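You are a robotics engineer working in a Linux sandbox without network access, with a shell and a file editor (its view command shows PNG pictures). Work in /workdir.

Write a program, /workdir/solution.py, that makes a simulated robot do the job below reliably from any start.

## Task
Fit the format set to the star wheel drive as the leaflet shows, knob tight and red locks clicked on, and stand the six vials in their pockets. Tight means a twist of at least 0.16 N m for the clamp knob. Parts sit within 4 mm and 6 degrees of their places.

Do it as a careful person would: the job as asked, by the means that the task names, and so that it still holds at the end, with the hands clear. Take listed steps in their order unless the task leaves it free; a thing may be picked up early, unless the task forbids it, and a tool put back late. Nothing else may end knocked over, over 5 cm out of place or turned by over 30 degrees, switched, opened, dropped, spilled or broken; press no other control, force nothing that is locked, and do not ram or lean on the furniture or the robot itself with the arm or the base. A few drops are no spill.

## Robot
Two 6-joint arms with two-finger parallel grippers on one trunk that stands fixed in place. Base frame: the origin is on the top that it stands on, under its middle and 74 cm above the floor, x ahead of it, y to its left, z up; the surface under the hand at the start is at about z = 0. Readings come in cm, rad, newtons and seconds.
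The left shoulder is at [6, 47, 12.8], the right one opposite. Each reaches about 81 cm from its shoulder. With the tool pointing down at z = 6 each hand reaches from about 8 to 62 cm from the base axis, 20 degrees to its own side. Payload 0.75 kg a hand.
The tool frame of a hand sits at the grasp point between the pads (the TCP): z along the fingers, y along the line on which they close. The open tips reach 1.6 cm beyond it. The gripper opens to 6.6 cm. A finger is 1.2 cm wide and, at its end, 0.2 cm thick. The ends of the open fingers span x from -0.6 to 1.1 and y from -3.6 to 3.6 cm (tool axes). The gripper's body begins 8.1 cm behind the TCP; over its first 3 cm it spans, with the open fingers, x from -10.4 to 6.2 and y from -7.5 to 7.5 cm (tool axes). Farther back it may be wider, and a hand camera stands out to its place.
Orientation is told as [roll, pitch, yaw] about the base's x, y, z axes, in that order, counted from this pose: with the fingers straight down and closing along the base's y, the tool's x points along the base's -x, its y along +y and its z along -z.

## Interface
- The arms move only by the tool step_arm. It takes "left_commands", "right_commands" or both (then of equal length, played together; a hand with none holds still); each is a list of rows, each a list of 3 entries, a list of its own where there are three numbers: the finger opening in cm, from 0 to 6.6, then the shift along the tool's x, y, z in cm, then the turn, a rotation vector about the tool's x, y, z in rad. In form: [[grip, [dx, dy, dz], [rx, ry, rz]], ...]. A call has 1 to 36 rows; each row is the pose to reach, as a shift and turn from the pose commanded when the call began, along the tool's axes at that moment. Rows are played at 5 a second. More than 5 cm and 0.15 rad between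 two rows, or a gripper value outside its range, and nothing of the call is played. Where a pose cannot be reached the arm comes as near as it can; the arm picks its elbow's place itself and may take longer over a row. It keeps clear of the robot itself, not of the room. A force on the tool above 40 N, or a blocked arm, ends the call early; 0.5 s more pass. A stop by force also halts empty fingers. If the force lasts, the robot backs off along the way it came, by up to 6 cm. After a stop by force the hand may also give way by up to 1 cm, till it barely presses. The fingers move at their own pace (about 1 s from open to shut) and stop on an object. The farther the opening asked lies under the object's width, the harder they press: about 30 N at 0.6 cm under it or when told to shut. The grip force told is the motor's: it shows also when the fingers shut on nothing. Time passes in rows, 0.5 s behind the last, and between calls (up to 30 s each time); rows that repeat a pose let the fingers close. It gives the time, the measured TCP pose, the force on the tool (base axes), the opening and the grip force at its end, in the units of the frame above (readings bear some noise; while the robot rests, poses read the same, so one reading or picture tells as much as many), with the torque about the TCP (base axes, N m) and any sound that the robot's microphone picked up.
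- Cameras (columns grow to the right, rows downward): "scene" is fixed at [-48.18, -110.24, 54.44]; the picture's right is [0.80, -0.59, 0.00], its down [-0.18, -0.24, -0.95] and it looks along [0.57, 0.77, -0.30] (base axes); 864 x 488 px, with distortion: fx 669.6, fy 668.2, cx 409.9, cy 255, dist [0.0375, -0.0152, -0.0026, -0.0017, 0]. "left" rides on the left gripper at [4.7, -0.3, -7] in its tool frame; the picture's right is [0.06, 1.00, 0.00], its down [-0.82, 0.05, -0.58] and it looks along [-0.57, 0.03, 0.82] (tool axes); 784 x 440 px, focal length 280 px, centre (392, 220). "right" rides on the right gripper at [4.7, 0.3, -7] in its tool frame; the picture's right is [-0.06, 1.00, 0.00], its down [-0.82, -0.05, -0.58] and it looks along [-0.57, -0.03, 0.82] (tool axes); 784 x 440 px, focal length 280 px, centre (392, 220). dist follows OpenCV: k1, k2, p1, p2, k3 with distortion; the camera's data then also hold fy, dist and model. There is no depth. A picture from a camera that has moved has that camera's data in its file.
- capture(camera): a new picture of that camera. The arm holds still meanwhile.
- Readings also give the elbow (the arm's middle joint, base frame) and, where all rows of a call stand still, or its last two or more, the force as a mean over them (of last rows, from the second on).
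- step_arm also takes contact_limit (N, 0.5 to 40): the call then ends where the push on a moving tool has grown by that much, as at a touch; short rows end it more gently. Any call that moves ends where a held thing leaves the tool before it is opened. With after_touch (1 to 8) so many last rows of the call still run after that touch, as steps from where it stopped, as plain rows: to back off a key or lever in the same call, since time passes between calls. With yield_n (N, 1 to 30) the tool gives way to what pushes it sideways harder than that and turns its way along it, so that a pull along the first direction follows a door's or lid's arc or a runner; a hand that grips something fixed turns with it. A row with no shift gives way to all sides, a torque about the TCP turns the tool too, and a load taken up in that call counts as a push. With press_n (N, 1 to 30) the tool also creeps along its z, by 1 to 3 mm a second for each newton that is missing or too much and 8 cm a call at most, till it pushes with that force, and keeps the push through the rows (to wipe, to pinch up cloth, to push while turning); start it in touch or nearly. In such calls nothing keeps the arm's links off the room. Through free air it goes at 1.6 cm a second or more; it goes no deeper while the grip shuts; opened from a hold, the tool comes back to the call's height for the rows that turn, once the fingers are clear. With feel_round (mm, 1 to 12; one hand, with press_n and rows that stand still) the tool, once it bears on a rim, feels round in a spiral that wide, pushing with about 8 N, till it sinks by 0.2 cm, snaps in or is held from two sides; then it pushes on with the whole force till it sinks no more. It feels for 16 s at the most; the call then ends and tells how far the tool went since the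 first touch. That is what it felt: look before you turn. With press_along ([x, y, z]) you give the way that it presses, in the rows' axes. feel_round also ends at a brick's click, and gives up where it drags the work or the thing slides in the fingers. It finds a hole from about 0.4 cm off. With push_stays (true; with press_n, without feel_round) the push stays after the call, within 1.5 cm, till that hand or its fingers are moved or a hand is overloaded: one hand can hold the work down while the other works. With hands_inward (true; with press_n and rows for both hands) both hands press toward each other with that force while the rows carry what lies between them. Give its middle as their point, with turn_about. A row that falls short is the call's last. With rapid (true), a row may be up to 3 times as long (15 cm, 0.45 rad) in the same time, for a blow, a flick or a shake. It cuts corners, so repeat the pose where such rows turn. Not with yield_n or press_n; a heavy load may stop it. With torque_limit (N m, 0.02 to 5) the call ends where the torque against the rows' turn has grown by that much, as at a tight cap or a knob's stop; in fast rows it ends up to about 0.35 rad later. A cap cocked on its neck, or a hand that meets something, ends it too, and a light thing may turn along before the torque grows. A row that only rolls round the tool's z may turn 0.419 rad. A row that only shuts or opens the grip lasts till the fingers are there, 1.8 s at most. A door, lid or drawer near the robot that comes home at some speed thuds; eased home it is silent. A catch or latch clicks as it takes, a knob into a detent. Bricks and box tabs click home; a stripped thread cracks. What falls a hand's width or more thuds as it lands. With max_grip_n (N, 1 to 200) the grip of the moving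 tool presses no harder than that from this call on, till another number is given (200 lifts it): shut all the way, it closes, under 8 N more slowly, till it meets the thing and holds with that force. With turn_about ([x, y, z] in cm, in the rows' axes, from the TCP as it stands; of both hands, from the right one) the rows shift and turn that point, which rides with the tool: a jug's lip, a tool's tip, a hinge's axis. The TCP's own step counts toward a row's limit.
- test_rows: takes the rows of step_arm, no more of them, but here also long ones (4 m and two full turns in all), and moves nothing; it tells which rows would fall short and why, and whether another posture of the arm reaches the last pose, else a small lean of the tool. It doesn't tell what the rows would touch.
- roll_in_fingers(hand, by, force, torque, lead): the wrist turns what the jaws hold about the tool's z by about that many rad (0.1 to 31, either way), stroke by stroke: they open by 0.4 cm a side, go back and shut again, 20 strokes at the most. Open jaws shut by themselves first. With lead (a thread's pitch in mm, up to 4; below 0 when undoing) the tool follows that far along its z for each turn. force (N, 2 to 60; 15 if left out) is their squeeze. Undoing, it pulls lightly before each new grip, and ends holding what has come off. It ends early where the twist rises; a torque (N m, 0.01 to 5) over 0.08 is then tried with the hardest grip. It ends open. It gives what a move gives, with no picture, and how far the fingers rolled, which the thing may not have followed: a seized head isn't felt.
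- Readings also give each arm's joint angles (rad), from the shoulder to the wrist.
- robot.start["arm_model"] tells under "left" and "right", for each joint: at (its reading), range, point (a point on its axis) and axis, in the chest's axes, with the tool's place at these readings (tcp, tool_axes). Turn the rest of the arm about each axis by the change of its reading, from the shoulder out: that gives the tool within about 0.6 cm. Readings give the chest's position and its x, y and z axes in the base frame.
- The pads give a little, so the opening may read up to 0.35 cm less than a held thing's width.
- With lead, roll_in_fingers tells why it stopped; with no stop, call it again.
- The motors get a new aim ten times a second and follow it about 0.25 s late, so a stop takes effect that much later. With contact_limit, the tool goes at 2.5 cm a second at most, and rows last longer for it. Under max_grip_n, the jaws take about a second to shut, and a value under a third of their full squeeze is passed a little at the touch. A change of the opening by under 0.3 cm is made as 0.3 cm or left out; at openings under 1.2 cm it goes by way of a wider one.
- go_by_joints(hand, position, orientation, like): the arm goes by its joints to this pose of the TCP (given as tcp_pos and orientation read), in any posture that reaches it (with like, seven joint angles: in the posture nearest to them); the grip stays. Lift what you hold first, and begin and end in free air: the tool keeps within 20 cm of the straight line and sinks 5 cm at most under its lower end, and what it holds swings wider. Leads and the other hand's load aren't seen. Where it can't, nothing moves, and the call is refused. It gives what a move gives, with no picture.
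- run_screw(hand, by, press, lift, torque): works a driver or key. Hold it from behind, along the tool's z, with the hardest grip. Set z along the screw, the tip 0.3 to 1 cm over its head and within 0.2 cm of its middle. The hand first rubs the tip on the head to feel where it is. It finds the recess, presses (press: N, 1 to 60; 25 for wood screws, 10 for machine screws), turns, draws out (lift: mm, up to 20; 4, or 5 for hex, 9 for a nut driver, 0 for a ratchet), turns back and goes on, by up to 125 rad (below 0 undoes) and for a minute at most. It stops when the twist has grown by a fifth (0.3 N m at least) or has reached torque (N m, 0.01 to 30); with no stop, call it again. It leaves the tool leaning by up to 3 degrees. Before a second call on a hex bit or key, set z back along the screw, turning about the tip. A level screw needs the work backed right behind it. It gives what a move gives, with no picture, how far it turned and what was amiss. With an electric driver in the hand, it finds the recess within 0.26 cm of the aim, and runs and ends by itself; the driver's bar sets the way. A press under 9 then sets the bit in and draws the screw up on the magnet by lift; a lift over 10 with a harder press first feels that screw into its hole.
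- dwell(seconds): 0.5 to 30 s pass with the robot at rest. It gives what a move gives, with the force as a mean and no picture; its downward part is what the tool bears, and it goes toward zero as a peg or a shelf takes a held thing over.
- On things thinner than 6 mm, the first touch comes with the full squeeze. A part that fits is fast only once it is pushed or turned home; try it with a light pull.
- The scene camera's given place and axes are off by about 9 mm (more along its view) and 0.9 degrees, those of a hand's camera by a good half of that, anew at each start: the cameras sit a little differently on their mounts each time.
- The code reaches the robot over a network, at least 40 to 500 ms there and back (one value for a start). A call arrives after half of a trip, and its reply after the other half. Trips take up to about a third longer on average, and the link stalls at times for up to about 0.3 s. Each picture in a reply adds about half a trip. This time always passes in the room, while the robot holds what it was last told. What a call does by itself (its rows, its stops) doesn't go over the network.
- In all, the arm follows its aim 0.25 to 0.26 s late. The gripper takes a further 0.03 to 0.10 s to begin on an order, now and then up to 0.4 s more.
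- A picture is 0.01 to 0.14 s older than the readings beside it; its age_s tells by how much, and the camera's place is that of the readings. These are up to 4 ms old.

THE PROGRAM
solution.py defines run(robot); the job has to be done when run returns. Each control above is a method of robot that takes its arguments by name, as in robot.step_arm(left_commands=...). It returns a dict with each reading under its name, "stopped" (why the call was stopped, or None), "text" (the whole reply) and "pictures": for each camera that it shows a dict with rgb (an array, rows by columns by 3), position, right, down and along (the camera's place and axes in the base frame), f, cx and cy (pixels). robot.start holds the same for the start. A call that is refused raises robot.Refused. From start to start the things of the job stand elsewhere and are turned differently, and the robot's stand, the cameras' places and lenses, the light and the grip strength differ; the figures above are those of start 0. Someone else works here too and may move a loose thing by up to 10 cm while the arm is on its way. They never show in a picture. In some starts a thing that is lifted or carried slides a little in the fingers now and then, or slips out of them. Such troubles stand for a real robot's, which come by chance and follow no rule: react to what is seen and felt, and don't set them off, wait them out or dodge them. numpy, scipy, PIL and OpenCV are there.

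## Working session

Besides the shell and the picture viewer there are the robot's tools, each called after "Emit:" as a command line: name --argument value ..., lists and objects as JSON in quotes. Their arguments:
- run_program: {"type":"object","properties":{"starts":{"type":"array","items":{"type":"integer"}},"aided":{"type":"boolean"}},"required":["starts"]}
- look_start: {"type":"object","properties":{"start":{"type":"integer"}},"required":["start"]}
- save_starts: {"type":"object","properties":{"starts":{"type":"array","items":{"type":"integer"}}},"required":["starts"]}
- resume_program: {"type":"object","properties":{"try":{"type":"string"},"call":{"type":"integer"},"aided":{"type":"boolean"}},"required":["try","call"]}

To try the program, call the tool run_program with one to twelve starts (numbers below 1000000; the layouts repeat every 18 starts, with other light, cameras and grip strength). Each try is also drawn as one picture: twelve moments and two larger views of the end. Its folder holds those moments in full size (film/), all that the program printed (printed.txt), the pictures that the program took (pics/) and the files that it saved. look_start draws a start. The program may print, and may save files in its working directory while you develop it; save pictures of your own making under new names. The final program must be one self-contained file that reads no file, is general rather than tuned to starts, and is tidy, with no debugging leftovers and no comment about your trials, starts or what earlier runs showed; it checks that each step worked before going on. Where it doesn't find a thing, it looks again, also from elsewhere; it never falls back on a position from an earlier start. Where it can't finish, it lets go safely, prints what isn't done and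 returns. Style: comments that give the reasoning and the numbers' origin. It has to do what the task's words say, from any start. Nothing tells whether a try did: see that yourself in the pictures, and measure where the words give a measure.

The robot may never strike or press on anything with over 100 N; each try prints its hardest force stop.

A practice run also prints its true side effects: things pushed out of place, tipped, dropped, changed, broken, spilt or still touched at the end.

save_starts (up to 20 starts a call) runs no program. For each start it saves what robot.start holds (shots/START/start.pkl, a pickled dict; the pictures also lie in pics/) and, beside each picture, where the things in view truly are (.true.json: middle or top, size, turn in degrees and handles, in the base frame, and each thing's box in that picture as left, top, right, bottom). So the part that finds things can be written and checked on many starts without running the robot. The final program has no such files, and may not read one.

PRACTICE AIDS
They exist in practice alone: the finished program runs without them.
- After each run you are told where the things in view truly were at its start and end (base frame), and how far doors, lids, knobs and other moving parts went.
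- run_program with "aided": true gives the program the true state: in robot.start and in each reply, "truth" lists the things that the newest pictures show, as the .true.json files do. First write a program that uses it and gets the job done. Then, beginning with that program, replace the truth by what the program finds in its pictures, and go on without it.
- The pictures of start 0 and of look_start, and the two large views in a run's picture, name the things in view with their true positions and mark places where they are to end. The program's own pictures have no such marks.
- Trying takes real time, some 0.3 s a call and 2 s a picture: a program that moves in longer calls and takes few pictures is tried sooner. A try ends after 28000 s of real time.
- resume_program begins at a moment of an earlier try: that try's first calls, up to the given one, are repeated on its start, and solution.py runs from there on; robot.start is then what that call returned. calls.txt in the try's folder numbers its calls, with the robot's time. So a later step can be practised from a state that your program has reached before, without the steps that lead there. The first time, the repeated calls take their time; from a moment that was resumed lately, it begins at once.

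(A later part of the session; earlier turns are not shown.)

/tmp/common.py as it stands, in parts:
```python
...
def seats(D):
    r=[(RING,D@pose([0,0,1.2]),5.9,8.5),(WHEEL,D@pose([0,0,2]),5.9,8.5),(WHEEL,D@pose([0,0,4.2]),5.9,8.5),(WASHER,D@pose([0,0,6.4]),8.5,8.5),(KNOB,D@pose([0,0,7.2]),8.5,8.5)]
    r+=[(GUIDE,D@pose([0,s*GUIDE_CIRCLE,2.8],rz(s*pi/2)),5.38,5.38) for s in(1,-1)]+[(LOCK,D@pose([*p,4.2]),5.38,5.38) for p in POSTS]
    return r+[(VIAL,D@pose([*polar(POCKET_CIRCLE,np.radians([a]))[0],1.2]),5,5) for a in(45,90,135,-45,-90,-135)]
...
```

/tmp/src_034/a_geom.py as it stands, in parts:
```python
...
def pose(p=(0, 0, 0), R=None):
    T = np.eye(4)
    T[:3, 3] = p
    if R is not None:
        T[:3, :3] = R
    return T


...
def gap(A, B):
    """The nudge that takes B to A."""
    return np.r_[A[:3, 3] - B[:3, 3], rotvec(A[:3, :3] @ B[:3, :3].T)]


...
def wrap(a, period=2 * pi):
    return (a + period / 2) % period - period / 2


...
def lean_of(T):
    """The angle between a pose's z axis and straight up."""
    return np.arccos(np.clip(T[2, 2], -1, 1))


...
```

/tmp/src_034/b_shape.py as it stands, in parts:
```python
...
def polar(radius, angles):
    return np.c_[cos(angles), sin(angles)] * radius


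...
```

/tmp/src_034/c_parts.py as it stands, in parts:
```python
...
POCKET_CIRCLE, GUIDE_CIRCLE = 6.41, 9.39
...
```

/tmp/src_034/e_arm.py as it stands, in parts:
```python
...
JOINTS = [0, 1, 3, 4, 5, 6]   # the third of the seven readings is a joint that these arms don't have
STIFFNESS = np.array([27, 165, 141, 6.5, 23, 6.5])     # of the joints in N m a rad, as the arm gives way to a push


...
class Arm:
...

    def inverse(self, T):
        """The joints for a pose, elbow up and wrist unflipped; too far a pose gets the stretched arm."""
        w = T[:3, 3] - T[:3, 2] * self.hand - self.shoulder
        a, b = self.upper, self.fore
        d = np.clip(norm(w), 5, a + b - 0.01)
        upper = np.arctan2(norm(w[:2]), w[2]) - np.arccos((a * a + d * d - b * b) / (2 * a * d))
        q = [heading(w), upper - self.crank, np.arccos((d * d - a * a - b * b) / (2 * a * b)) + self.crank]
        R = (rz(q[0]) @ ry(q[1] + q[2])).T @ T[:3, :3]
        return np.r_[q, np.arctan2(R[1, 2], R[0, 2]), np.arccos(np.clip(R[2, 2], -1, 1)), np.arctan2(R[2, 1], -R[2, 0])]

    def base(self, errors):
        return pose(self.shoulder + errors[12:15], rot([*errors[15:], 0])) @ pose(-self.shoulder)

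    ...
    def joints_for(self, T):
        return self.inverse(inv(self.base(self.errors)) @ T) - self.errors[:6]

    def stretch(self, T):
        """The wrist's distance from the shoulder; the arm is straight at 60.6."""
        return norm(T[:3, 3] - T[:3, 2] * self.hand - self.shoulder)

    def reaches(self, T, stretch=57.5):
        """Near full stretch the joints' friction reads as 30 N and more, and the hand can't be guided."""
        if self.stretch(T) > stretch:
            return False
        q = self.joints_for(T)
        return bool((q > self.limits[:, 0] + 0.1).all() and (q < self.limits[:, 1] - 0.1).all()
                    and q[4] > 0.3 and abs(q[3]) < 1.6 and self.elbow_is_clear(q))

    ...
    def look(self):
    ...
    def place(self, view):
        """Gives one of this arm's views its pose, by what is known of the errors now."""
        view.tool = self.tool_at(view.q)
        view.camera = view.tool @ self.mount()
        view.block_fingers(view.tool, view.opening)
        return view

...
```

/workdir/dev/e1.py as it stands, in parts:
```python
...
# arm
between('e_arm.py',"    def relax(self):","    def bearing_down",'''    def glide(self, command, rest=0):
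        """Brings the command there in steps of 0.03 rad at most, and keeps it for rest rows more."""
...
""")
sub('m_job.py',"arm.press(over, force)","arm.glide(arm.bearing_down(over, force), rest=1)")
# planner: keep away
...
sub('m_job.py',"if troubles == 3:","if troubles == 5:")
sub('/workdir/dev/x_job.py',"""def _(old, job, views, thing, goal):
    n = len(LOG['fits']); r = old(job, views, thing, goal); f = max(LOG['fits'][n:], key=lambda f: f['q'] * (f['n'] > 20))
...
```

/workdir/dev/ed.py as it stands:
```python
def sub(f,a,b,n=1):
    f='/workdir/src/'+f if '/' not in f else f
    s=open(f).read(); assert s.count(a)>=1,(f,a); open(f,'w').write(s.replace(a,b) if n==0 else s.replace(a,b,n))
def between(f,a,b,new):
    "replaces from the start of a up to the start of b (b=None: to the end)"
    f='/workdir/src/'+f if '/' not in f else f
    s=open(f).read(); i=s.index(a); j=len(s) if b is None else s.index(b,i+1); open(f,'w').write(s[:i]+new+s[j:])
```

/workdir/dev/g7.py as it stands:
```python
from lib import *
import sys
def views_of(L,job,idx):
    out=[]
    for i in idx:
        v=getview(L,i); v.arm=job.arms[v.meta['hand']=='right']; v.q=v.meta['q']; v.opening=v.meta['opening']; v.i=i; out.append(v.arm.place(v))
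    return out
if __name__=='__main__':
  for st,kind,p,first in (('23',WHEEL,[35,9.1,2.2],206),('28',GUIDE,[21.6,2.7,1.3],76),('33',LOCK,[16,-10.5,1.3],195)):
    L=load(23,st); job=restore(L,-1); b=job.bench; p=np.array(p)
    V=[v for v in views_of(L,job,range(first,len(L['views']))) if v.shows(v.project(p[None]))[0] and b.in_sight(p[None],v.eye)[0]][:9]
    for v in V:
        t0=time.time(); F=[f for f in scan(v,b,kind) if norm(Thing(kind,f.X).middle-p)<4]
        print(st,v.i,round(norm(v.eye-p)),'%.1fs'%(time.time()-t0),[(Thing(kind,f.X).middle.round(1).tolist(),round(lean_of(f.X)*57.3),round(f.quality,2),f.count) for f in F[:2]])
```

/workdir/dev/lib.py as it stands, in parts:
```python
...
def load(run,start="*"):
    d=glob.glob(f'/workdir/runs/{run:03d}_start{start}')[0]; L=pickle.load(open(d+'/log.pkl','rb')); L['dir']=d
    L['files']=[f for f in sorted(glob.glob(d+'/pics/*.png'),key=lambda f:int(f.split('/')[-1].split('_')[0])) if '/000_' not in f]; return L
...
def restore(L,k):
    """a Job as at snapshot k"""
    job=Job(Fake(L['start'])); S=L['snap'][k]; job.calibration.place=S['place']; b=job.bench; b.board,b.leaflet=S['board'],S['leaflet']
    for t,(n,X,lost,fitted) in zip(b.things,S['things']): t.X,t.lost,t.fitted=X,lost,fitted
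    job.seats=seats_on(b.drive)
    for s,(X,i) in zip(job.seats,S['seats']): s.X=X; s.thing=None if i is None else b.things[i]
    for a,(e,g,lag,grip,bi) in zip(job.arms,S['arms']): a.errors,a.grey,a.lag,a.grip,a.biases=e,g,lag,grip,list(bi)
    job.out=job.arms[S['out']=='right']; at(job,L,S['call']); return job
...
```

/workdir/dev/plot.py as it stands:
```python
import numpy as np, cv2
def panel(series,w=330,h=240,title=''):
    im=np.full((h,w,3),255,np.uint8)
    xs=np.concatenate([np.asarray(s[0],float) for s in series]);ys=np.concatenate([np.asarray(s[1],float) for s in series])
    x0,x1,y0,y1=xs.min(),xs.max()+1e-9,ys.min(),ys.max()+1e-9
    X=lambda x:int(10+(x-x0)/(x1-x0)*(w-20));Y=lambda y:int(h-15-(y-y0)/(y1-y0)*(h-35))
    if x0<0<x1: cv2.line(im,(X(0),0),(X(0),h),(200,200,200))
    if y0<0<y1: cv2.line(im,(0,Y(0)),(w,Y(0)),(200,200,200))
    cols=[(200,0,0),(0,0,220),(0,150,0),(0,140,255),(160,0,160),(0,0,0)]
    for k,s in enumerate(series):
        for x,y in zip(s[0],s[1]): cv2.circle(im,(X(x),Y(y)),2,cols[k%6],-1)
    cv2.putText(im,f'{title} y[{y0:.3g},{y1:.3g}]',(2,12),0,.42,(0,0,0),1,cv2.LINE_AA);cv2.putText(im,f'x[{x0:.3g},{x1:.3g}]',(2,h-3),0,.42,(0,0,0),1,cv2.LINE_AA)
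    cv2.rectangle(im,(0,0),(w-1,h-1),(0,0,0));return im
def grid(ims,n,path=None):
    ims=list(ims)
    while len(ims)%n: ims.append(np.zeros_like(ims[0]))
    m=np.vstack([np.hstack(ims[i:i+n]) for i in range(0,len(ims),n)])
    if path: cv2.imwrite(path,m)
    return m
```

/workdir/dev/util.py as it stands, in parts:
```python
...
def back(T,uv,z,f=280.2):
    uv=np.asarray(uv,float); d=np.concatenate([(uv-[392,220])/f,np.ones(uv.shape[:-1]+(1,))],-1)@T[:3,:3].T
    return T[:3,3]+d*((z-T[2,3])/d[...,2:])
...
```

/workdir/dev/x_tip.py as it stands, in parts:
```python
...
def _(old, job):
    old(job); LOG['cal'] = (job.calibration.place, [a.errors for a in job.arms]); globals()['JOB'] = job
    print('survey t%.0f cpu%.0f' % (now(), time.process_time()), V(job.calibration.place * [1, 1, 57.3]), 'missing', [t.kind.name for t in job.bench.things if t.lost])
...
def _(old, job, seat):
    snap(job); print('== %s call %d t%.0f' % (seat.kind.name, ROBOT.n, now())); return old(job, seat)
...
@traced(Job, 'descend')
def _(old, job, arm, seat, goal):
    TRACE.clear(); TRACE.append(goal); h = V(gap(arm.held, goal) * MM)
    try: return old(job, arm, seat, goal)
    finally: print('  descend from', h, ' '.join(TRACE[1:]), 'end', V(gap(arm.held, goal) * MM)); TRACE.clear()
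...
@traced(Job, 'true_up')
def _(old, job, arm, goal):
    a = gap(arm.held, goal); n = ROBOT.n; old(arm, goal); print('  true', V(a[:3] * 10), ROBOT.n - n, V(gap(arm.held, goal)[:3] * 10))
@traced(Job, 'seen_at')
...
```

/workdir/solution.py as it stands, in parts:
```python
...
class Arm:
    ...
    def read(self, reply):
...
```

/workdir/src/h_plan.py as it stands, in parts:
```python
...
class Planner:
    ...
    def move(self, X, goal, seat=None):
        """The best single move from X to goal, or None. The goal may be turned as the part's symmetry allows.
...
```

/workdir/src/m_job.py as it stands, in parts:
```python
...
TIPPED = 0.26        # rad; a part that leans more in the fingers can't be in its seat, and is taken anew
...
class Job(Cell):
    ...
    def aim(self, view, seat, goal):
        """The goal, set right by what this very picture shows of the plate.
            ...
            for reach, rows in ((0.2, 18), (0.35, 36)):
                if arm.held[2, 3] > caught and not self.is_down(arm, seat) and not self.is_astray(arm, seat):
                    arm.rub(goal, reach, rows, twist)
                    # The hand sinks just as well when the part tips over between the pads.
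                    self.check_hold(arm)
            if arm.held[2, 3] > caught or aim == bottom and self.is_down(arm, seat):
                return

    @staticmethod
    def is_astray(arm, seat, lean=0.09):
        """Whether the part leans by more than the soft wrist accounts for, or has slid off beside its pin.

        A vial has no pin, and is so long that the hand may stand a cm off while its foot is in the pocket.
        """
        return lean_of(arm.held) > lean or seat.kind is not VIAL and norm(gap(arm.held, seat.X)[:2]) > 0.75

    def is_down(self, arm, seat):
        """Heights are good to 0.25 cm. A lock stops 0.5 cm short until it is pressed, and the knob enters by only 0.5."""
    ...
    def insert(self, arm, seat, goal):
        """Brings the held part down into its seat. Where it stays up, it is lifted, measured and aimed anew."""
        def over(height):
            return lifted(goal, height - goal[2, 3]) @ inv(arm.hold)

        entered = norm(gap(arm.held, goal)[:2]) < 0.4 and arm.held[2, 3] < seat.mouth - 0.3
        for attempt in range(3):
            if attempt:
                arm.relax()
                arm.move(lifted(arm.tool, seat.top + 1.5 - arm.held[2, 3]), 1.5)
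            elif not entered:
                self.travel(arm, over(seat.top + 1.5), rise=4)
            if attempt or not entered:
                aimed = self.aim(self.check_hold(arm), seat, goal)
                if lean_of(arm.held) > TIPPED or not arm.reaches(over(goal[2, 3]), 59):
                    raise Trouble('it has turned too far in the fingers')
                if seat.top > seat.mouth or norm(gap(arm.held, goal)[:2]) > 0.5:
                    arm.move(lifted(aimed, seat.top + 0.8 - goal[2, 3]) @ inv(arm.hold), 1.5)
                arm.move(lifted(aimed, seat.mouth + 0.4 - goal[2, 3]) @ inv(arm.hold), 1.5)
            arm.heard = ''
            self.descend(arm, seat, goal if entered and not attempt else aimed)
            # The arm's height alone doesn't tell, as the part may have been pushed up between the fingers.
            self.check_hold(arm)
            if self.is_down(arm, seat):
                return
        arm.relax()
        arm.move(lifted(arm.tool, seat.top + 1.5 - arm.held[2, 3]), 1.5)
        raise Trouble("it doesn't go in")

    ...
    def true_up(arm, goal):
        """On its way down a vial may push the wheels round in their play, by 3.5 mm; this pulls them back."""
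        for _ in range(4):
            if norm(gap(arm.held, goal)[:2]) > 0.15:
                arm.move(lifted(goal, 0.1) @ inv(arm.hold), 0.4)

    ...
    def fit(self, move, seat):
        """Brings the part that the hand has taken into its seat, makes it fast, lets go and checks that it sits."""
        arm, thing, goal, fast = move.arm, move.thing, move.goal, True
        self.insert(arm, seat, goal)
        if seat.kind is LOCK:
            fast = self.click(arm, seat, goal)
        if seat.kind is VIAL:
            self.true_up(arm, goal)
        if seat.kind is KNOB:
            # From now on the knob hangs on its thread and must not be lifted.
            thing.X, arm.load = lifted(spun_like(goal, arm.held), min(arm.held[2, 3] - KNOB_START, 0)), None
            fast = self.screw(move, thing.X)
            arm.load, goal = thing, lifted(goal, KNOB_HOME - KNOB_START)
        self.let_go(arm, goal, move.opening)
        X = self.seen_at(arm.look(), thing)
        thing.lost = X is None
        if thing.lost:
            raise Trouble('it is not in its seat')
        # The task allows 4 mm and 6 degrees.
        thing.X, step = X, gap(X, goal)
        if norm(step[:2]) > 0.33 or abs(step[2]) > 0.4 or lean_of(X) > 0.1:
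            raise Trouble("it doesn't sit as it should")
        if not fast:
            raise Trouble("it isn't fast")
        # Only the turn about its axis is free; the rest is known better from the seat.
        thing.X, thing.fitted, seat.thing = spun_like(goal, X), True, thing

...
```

```bash
cd /workdir/dev; cat > s7.py <<'E'
from lib import *
import g7
rows=[]
for d in sorted(glob.glob('/workdir/runs/03[67]_start*'))+sorted(glob.glob('/workdir/runs/033_start*'))[:4]:
    L=load(int(d.split('/')[-1][:3]),d.split('start')[-1]); G={}; out=[]
    for f in L['fits']:
        if f['model']=='VIAL' and list(f['sigma'])==[0.2,0.1,0.2,0.02,0.1,0.03]: G.setdefault(f['views'][0],[]).append(f)
    for i,F in G.items():
        old=max(F,key=lambda f:f['q']+.04*(f is F[0]))
        call=L['views'][i]['call']; k=max(k for k,s in enumerate(L['snap']) if s['call']<=call); job=restore(L,k); seat=job.seats[k]
        if old['X'][2,3]>1.7 or norm(gap(old['X'],seat.X)[:2])>1: continue
        v=g7.views_of(L,job,[i])[0]; arm=v.arm; arm.hold=inv(v.tool)@old['X']
        r=job.aim(v,seat,seat.X); turn=gap(r,seat.X)[5]*57.3
        W=[t for t in L['views'][i]['truth'] if 'wheel' in str(t.get('name',t)) and t['middle'][2]>5]
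        tw=wrap(([x for kk,x in W[0].items() if 'turn' in kk][0])-job.calibration.place[2]*57.3,45) if W else np.nan
        out.append('%.1f/%.0f'%(turn,tw)); rows.append((turn,tw,norm(gap(r,seat.X)[:2])))
    print(d[-12:],' '.join(out))
a=np.array(rows); print(np.nanstd(a[:,0]-a[:,1]),np.nanmax(abs(a[:,0]-a[:,1])))
E
python3 s7.py
```

```text
Traceback (most recent call last):
  File "/workdir/dev/s7.py", line 14, in <module>
    W=[t for t in L['views'][i]['truth'] if 'wheel' in str(t.get('name',t)) and t['middle'][2]>5]
                                                                                ~^^^^^^^^^^
KeyError: 'middle'
```

```bash
cd /workdir/dev; python3 - <<'E'
from ed import *
sub('e_arm.py','''    def inverse(self, T):
        """The joints for a pose, elbow up and wrist unflipped; too far a pose gets the stretched arm."""''','''    def inverse(self, T, stretch=np.inf):
        """The joints for a pose, elbow up and wrist unflipped; too far a wrist is drawn in toward the shoulder."""''')
sub('e_arm.py',"d = np.clip(norm(w), 5, a + b - 0.01)","d = np.clip(norm(w), 5, min(stretch, a + b - 0.01))")
sub('e_arm.py',"return self.inverse(inv(self.base(self.errors)) @ T) - self.errors[:6]","return self.inverse(inv(self.base(self.errors)) @ T, LONGEST) - self.errors[:6]")
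sub('e_arm.py','''
STIFFNESS =''','''
LONGEST = 59.7                # from the shoulder to the wrist; the straight arm has 60.6, and then follows no command
STIFFNESS =''')
sub('e_arm.py','''"""The wrist's distance from the shoulder; the arm is straight at 60.6."""''','''"""The wrist's distance from the shoulder."""''')
sub('m_job.py',"""                if lean_of(arm.held) > TIPPED or not arm.reaches(over(goal[2, 3]), 59):
""","""                within_reach = arm.reaches(over(goal[2, 3]), 59) and arm.stretch(over(seat.top + 0.8)) < LONGEST
                if lean_of(arm.held) > TIPPED or not within_reach:
""")
E
python3 - <<'E'
from lib import *
L=load(37,307); print(L['views'][-1]['truth'][:2])
E
```

```text
[{'name': 'bronze thrust ring', 'centre': [38.1, -4.0, 1.6], 'size': [4.4, 4.4, 0.8], 'yaw': 52.0, 'tilt': 0, 'foot_top_z': [1.2, 2.0]}, {'name': 'thick steel washer', 'centre': [38.0, -4.0, 6.8], 'size': [3.8, 3.8, 0.8], 'yaw': 140.0, 'tilt': 0, 'foot_top_z': [6.4, 7.2]}]
```

```bash
cd /workdir/dev; sed -i "s/W=\[t for t in L\['views'\]\[i\]\['truth'\].*/W=[t for t in L['views'][i]['truth'] if 'wheel' in t['name'] and t['centre'][2]>5]/; s/(\[x for kk,x in W\[0\].items() if 'turn' in kk\]\[0\])/W[0]['yaw']/" s7.py; python3 s7.py
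```

```text
036_start301 0.0/0 -0.4/0 2.6/2 2.6/3 -1.6/-1 -0.1/0
036_start307 0.0/0 -0.0/0 2.6/3 1.4/1 -1.4/-1 -2.1/-3
036_start310 0.0/0 -0.2/0 0.0/3 -0.6/-1 0.1/0 0.1/0 0.6/1
036_start311 -0.7/-1 -0.2/-1 3.5/3 3.0/3 -1.9/-2 -2.8/-3 -3.8/-3
037_start307 0.0/-0 -0.9/-1 -0.0/-0 -1.4/-2 -1.2/-1 -1.9/-2
037_start310 -0.6/-0 -0.7/-0 -1.9/-1 0.1/1 0.2/1 1.1/2
037_start311 -1.9/-2 0.9/0 0.4/0 -0.9/-2 -1.8/-2 -3.7/-3
037_start312 -0.4/0 -0.5/0 -0.4/0 -3.2/-2 -1.2/0 -3.5/-2
033_start158 -0.1/0 -0.0/0 0.0/-1 -0.5/0 -0.9/-1 -0.8/-1
033_start167 0.1/0 0.6/0 -1.2/-1 -1.4/-1 -0.8/-1 -0.6/0
033_start176 0.0/0 0.5/0 0.3/0 1.0/1 1.3/1 1.0/1
033_start185 0.2/0 0.2/0 -1.4/-1 -0.3/-1 -1.4/-1 -1.9/-2
0.6092838880246565 3.43765768561056
```

```bash
cd /workdir/dev; python3 - <<'E'
from ed import *
between('m_job.py','''    @staticmethod
    def true_up(''','''        for _ in range(4):
            if norm(gap(arm.held, goal)''','''    def true_up(self, arm, seat, goal):
        """On its way down a vial may push the wheels round in their play, by 3.5 mm, and the other vials with them.

        This pulls them back. As each vial has 1.5 mm of play in its pocket, this one first goes to the other side.
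        """
        off = gap(self.aim(arm.look(), seat, goal), goal)[:2]
        if norm(off) > 0.17:
            arm.move(pose([*off * -min(0.25 / norm(off), 1), 0.1]) @ goal @ inv(arm.hold), 0.4)
''')
sub('m_job.py',"self.true_up(arm, goal)","self.true_up(arm, seat, goal)")
for f in ('x_job.py','x_tip.py'):
    sub('/workdir/dev/'+f,"def _(old, job, arm, goal):\n    a = gap(arm.held, goal); n = ROBOT.n; old(arm, goal)","def _(old, job, arm, seat, goal):\n    a = gap(arm.held, goal); n = ROBOT.n; old(job, arm, seat, goal)")
E
cat > vo.py <<'E'
"""offsets (mm) of the parts from their places in the last aided view: python3 vo.py RUN"""
from lib import *
import sys
for d in sorted(glob.glob(f'/workdir/runs/{int(sys.argv[1]):03d}_start*')):
    L=load(int(sys.argv[1]),d.split('start')[-1]); seen={}
    T=L['views'][-1]['truth']; c=next(t['centre'] for t in T if 'knob' in t['name'] or 'washer' in t['name'] or 'wheel' in t['name']); c=np.round(np.array(c[:2]))
    P=polar(POCKET_CIRCLE,np.radians([45,90,135,-45,-90,-135]))+c
    print(d[-12:],[round(10*norm(P-t['centre'][:2],axis=1).min(),1).item() for t in T if 'vial' in t['name']],[t['yaw'] for t in T if 'wheel' in t['name']])
E
python3 vo.py 37; bash build.sh x_tip.py && echo built
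```

```text
037_start307 [3.0, 3.0, 3.0, 3.1, 3.7, 3.0] [-93.0, -91.0]
037_start310 [2.7, 2.0, 3.0, 2.8, 0.7, 2.7] [-89.0, -89.0]
037_start311 [3.0, 3.0, 3.0, 1.4, 2.9] [178.0, -91.0]
037_start312 [3.0, 2.1, 2.0, 2.0, 0.5, 3.7] [179.0, -91.0]
built
```

Emit:
run_program --starts '[307,311,312,313]' --aided true

```text
start 307: the program ran to its end; ended at 1350 s after 726 calls; force stops 0; side effects: none; picture: runs/038_start307/film.png
truly, at the start (base frame, cm): bronze thrust ring middle [63.6, 28.9, 0.4], turned 94.0 degrees; thick steel washer middle [47.1, 44.5, 0.4], turned 158.0 degrees; star wheel middle [26.9, 17.6, 1.1], turned -158.0 degrees; star wheel middle [47.2, 18.5, 1.1], turned -110.0 degrees; curved guide middle [27.1, -19.7, 0.7], turned -90.0 degrees; curved guide middle [39.5, -34.4, 0.7], turned -86.0 degrees; test vial middle [65.2, -30.4, 3.9], turned -154.0 degrees; test vial middle [59.3, -38.3, 3.9], turned 85.0 degrees; test vial middle [37.3, -45.3, 3.9], turned -163.0 degrees; test vial middle [21.8, -38.2, 3.9], turned 14.0 degrees; test vial middle [50.6, -18.4, 3.9], turned 26.0 degrees; test vial middle [55.0, -30.4, 3.9], turned -153.0 degrees; clamp knob middle [38.8, 41.3, 1.6], turned -146.0 degrees; quick lock middle [51.2, 0.0, 1.1], turned -66.0 degrees; quick lock middle [17.0, -5.6, 1.1], turned -142.0 degrees; quick lock middle [32.0, -26.8, 1.1], turned 33.0 degrees
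truly, at the end (base frame, cm): thick steel washer middle [38.0, -4.0, 6.8], turned 143.0 degrees; star wheel middle [38.0, -4.0, 5.3], turned -91.0 degrees; star wheel middle [38.0, -4.0, 3.1], turned -91.0 degrees; curved guide middle [38.0, 3.6, 3.5], turned 89.0 degrees; curved guide middle [38.1, -11.6, 3.5], turned -90.0 degrees; test vial middle [33.5, -8.4, 5.1], turned 175.0 degrees; test vial middle [42.5, -8.5, 5.1], turned -177.0 degrees; test vial middle [33.5, 0.6, 5.1], turned -28.0 degrees; test vial middle [38.0, 2.5, 5.1], turned 40.0 degrees; test vial middle [42.6, 0.6, 5.1], turned 35.0 degrees; test vial middle [38.0, -10.4, 5.1], turned -79.0 degrees; clamp knob middle [38.0, -4.0, 8.9], turned -171.0 degrees; quick lock middle [43.8, 3.4, 5.3], turned -8.0 degrees; quick lock middle [32.2, 3.4, 5.3], turned -156.0 degrees; quick lock middle [32.2, -11.4, 5.3], turned 33.0 degrees; quick lock middle [43.8, -11.4, 5.3], turned -83.0 degrees
real 1420 s; cpu 274 calls 726 pics 162

start 311: the program ran to its end; ended at 1385 s after 705 calls; force stops 0; side effects: none; picture: runs/038_start311/film.png
truly, at the start (base frame, cm): bronze thrust ring middle [25.5, -8.1, 1.6], turned 44.0 degrees; thick steel washer middle [54.8, 23.8, 0.4], turned -57.0 degrees; star wheel middle [18.0, 18.2, 1.1], turned 175.0 degrees; star wheel middle [37.2, 18.5, 1.1], turned -110.0 degrees; curved guide middle [31.9, -22.9, 0.7], turned -94.0 degrees; curved guide middle [18.8, -48.0, 0.7], turned 176.0 degrees; test vial middle [49.1, -37.8, 3.9], turned 24.0 degrees; test vial middle [33.1, -35.4, 3.9], turned -48.0 degrees; test vial middle [17.5, -24.6, 3.9], turned -75.0 degrees; test vial middle [49.4, -30.8, 3.9], turned -70.0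 degrees; test vial middle [43.4, -52.7, 3.9], turned -94.0 degrees; clamp knob middle [32.5, 34.4, 2.8], turned 95.0 degrees; quick lock middle [9.8, 2.9, 1.1], turned -115.0 degrees; quick lock middle [0.2, -14.7, 1.1], turned 178.0 degrees; quick lock middle [9.7, -32.4, 1.1], turned 108.0 degrees; leaflet middle [54.4, -4.0, 13.3], turned -90.0 degrees
truly, at the end (base frame, cm): star wheel middle [28.0, -4.0, 5.3], turned -180.0 degrees; star wheel middle [28.0, -4.0, 3.1], turned -90.0 degrees; curved guide middle [28.0, 3.7, 3.5], turned 90.0 degrees; curved guide middle [28.0, -11.7, 3.5], turned -90.0 degrees; test vial middle [23.5, 0.7, 5.1], turned 56.0 degrees; test vial middle [28.2, 2.6, 5.1], turned -33.0 degrees; test vial middle [23.6, -8.5, 5.1], turned -116.0 degrees; test vial middle [32.5, -8.7, 5.1], turned 18.0 degrees; clamp knob middle [28.0, -4.0, 8.9], turned -174.0 degrees; quick lock middle [33.8, 3.4, 5.3], turned -113.0 degrees; quick lock middle [33.8, -11.4, 5.3], turned -139.0 degrees; quick lock middle [22.2, -11.4, 5.3], turned -171.0 degrees; quick lock middle [22.2, 3.4, 5.3], turned 144.0 degrees; hub board middle [32.5, 32.5, 0.9], turned -90.0 degrees
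real 1471 s; cpu 284 calls 705 pics 162

start 312: the program ran to its end; ended at 1373 s after 797 calls; force stops 0; side effects: none; picture: runs/038_start312/film.png
truly, at the start (base frame, cm): bronze thrust ring middle [60.2, 42.7, 0.4], turned 54.0 degrees; thick steel washer middle [34.9, -1.4, 1.6], turned -106.0 degrees; star wheel middle [16.4, 16.3, 1.1], turned 169.0 degrees; star wheel middle [47.2, 18.5, 1.1], turned -110.0 degrees; curved guide middle [38.0, -23.7, 0.7], turned -90.0 degrees; curved guide middle [37.6, -33.0, 0.7], turned -92.0 degrees; test vial middle [18.3, -30.4, 3.9], turned 1.0 degrees; test vial middle [38.5, -40.7, 3.9], turned -70.0 degrees; test vial middle [7.6, -17.9, 3.9], turned 152.0 degrees; test vial middle [32.2, -41.2, 3.9], turned 6.0 degrees; test vial middle [16.3, -35.8, 3.9], turned -173.0 degrees; test vial middle [50.7, -41.2, 3.9], turned 37.0 degrees; clamp knob middle [27.9, 38.6, 1.6], turned -126.0 degrees; quick lock middle [24.4, -14.5, 1.1], turned -116.0 degrees; quick lock middle [15.6, -8.1, 1.1], turned -24.0 degrees; leaflet middle [61.7, -13.8, 13.3], turned -89.0 degrees
truly, at the end (base frame, cm): thick steel washer middle [38.0, -4.0, 6.8], turned -142.0 degrees; star wheel middle [38.0, -4.0, 5.3], turned 179.0 degrees; star wheel middle [38.0, -4.0, 3.1], turned -91.0 degrees; curved guide middle [38.0, 3.6, 3.5], turned 90.0 degrees; curved guide middle [38.0, -11.6, 3.5], turned -89.0 degrees; test vial middle [33.6, 0.7, 5.1], turned 73.0 degrees; test vial middle [42.5, -8.7, 5.1], turned 37.0 degrees; test vial middle [38.2, 2.4, 5.1], turned -168.0 degrees; test vial middle [37.8, -10.5, 5.1], turned 18.0 degrees; test vial middle [33.5, -8.6, 5.1], turned -26.0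 degrees; test vial middle [42.8, 0.5, 5.1], turned 35.0 degrees; clamp knob middle [38.0, -4.0, 8.9], turned -173.0 degrees; quick lock middle [32.2, -11.4, 5.3], turned -111.0 degrees; quick lock middle [43.8, 3.4, 5.3], turned -8.0 degrees; quick lock middle [32.2, 3.4, 5.3], turned -66.0 degrees; quick lock middle [43.8, -11.4, 5.3], turned 72.0 degrees
real 1461 s; cpu 280 calls 797 pics 177

start 313: the program ran to its end; ended at 1344 s after 773 calls; force stops 0; side effects: none; picture: runs/038_start313/film.png
truly, at the start (base frame, cm): bronze thrust ring middle [48.9, 39.4, 1.3], turned -10.0 degrees; thick steel washer middle [32.6, 38.3, 0.4], turned 171.0 degrees; star wheel middle [28.7, 22.6, 1.1], turned -74.0 degrees; star wheel middle [47.2, 18.5, 1.1], turned -110.0 degrees; curved guide middle [33.6, -22.9, 0.7], turned -93.0 degrees; curved guide middle [38.0, -30.2, 0.7], turned -90.0 degrees; test vial middle [17.9, -38.2, 3.9], turned -173.0 degrees; test vial middle [46.0, -37.5, 3.9], turned 175.0 degrees; test vial middle [19.3, -19.7, 3.9], turned -32.0 degrees; test vial middle [11.9, -19.7, 3.9], turned 12.0 degrees; test vial middle [23.5, -45.2, 3.9], turned -123.0 degrees; test vial middle [19.4, -32.6, 3.9], turned -94.0 degrees; clamp knob middle [56.2, 41.3, 1.6], turned -38.0 degrees; quick lock middle [50.0, -0.3, 1.1], turned -39.0 degrees; quick lock middle [25.2, -1.6, 1.1], turned -138.0 degrees; quick lock middle [50.9, -12.5, 1.1], turned -174.0 degrees
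truly, at the end (base frame, cm): thick steel washer middle [38.0, -3.9, 6.8], turned -170.0 degrees; star wheel middle [38.0, -4.0, 5.3], turned 1.0 degrees; star wheel middle [38.0, -4.0, 3.1], turned -180.0 degrees; curved guide middle [37.9, -11.6, 3.5], turned -90.0 degrees; curved guide middle [38.0, 3.6, 3.5], turned 90.0 degrees; test vial middle [33.6, -8.5, 5.1], turned -2.0 degrees; test vial middle [42.6, 0.6, 5.1], turned -105.0 degrees; test vial middle [42.6, -8.5, 5.1], turned -10.0 degrees; test vial middle [37.9, 2.6, 5.1], turned 80.0 degrees; test vial middle [38.1, -10.5, 5.1], turned -72.0 degrees; test vial middle [33.4, 0.6, 5.1], turned -23.0 degrees; clamp knob middle [38.0, -4.0, 8.9], turned 7.0 degrees; quick lock middle [32.2, -11.4, 5.3], turned -67.0 degrees; quick lock middle [43.8, -11.4, 5.3], turned -159.0 degrees; quick lock middle [32.2, 3.4, 5.3], turned -144.0 degrees; quick lock middle [43.8, 3.4, 5.3], turned 103.0 degrees
real 1441 s; cpu 273 calls 773 pics 175
```

```bash
cd /workdir && cat dev/final.sh && bash dev/final.sh; wc -l solution.py; python3 -c "import ast;ast.parse(open('/workdir/solution.py').read())"
```

```text
#!/bin/bash
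# the final build: no tracing
cd /workdir; cat src/[a-y]_*.py > solution.py; python3 -m py_compile solution.py && md5sum solution.py
ba7cbe09df6063bbddb0952ac115970b  solution.py
2099 solution.py
```

```bash
cd /workdir/dev && python3 sm.py 38 2>&1 | tail -80; python3 vo.py 38 2>&1 | tail -20
```

```text
 lock: it has turned too far in the fingers
 Tlor d cT1 |vial512 Tvir d A[-1.5 0.7 0.9] t2 |vial539 Tvir A[-1.7 0.2 1.1]
 SPOIL 12 -0.7
 dRR t2 |vial569 Tvir A[-0.3 -1.3 0.8] d t1 |vial596 Tvir
 SPOIL 14 0.7
 dRR dR t1 |vial636 Tvir d t2 |vial662 Tvir
 SPOIL 16 -0.7
 dRR A[-2.4 2.4 -3.2] d A[-2.7 2.3 -3.5] t2
 the format set is fitted
 end t1385 cpu284 heard [....]
#### 038_start312
survey t151 cpu173 [38.4 -4.9 -1.1] missing []
 |bron64 Twar Tbrl
 SPOIL 0 0.4
 Hp35[-2.3 0.0 -1.3 -0.0 -16.3 -0.4] dR
 bronze ring: it has turned too far in the fingers
 Tbrl d |star144 Tstl
 SPOIL 1 0.4
 Hp47[-7.4 0.1 0.5 -0.0 -9.1 0.8] dR
 star wheel: it has turned too far in the fingers
 Tstl d |star201 Tstr d |wash227 Twar
 SPOIL 3 -0.4
 Hp64[0.4 -0.2 0.3 -2.4 36.0 3.1] dR
 washer: it has turned too far in the fingers
 Twar d |knob279 Tknl Tknr d
 [call 362 step_arm stopped: stopped in row 18 (right hand): the torque grew by the amount asked; the commanded pose is now the measured one ]
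 screw True 7 strokes | -0.35S@1.1 0.35@1.1 '' |guid369 Tgur Tgul
 SPOIL 5 0.4
 dR d |guid422 Tgur Tgur d |lock466 Tlol
 SPOIL 7 -0.4
 dR cT0 |lock491 Tlol
 SPOIL 8 0.45
 Hp109[-2.3 -0.1 -2.8 0.3 -16.6 -0.0] dR
 lock: it has turned too far in the fingers
 Tlol d cT1 |lock543 Tlor
 SPOIL 9 0.35
 d cT3 |lock569 Tlor
 SPOIL 10 -0.45
 d Hp126[1.5 -0.1 0.0 -0.5 13.6 0.2] d cT2 |vial600 Tvir d t1 |vial626 Tvil
 SPOIL 12 -0.7
 Hp139[-5.4 -0.8 2.2 0.8 -7.2 -0.8] dR d t1 |vial662 Tvir d t1 |vial688 Tvir
 SPOIL 14 0.7
 dRRR d A[-2.3 -1.6 -2.8] t3 |vial730 Tvir d t1 |vial756 Tvir A[-0.8 1.3 -0.9]
 SPOIL 16 -0.7
 Hp172[12.9 -0.3 -0.2 0.4 14.3 -0.2] dRR A[-0.8 1.3 -1.1] d t2
 the format set is fitted
 end t1373 cpu280 heard [....]
#### 038_start313
survey t162 cpu174 [38.2 -3.9 0.2] missing []
 |bron66 Tlor Tlol Tbrl
 SPOIL 0 0.4
 d |star135 Tstl
 SPOIL 1 0.4
 Hp43[-5.7 0.2 1.1 -0.5 -12.4 0.5] dR
 star wheel: it has turned too far in the fingers
 Tstl Hp50[-2.4 0.0 0.6 -0.0 -6.8 -0.1] dR dR |star204 Tstl Hp59[-2.7 -0.0 0.7 0.4 -6.8 1.3] dR d |wash237 Twal
 SPOIL 3 -0.4
 d Hp67[0.8 0.1 -0.8 -0.8 9.5 1.1] dR |knob269 Tknl Tknr d
 [call 350 step_arm stopped: stopped in row 18 (right hand): the torque grew by the amount asked; the commanded pose is now the measured one ]
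 screw True 7 strokes | -0.35S@1.0 0.35@1.0 '' |guid357 Tgur Tgul
 SPOIL 5 0.4
 d |guid404 Tgur d |lock429 Tlol
 SPOIL 7 -0.4
 dR cT0 |lock454 Tlol
 SPOIL 8 0.45
 dRR d cT1 |lock487 Tlor
 SPOIL 9 0.35
 dRR cT3 |lock517 Tlor
 SPOIL 10 -0.45
 Hp118[0.5 -0.1 0.8 0.5 6.0 -0.2] dR dR cT1 |vial550 Tvir d t3 |vial578 Tvil A[1.3 -0.6 -1.1]
 SPOIL 12 -0.7
 Hp133[-5.1 -0.8 3.1 0.7 -6.8 -0.9] dR A[2.7 -0.5 -2.0] d A[2.3 -0.4 -2.1] t2 |vial616 Tvir d t1 |vial642 Tvir
 SPOIL 14 0.7
 dRRR A[-1.7 -1.1 -2.0] d A[-2.6 -2.2 -3.2] t3 |vial684 Tvir d t2 |vial710 Tvir
 SPOIL 16 -0.7
 Hp166[14.9 -0.3 0.0 0.4 16.4 -0.0] dRR
 vial: it has turned too far in the fingers
 Tvir A[1.5 -0.2 1.0] d t1
 the format set is fitted
 end t1344 cpu273 heard [....]
038_start307 [1.4, 0.5, 0.7, 0.9, 1.0, 0.1] [-91.0, -91.0]
038_start311 [1.0, 1.7, 2.8, 1.4, 1.7] [-180.0, -90.0]
038_start312 [2.1, 1.7, 2.0, 2.2, 0.7, 2.7] [179.0, -91.0]
038_start313 [1.4, 1.0, 0.7, 2.1, 1.3, 1.0] [1.0, -180.0]
```

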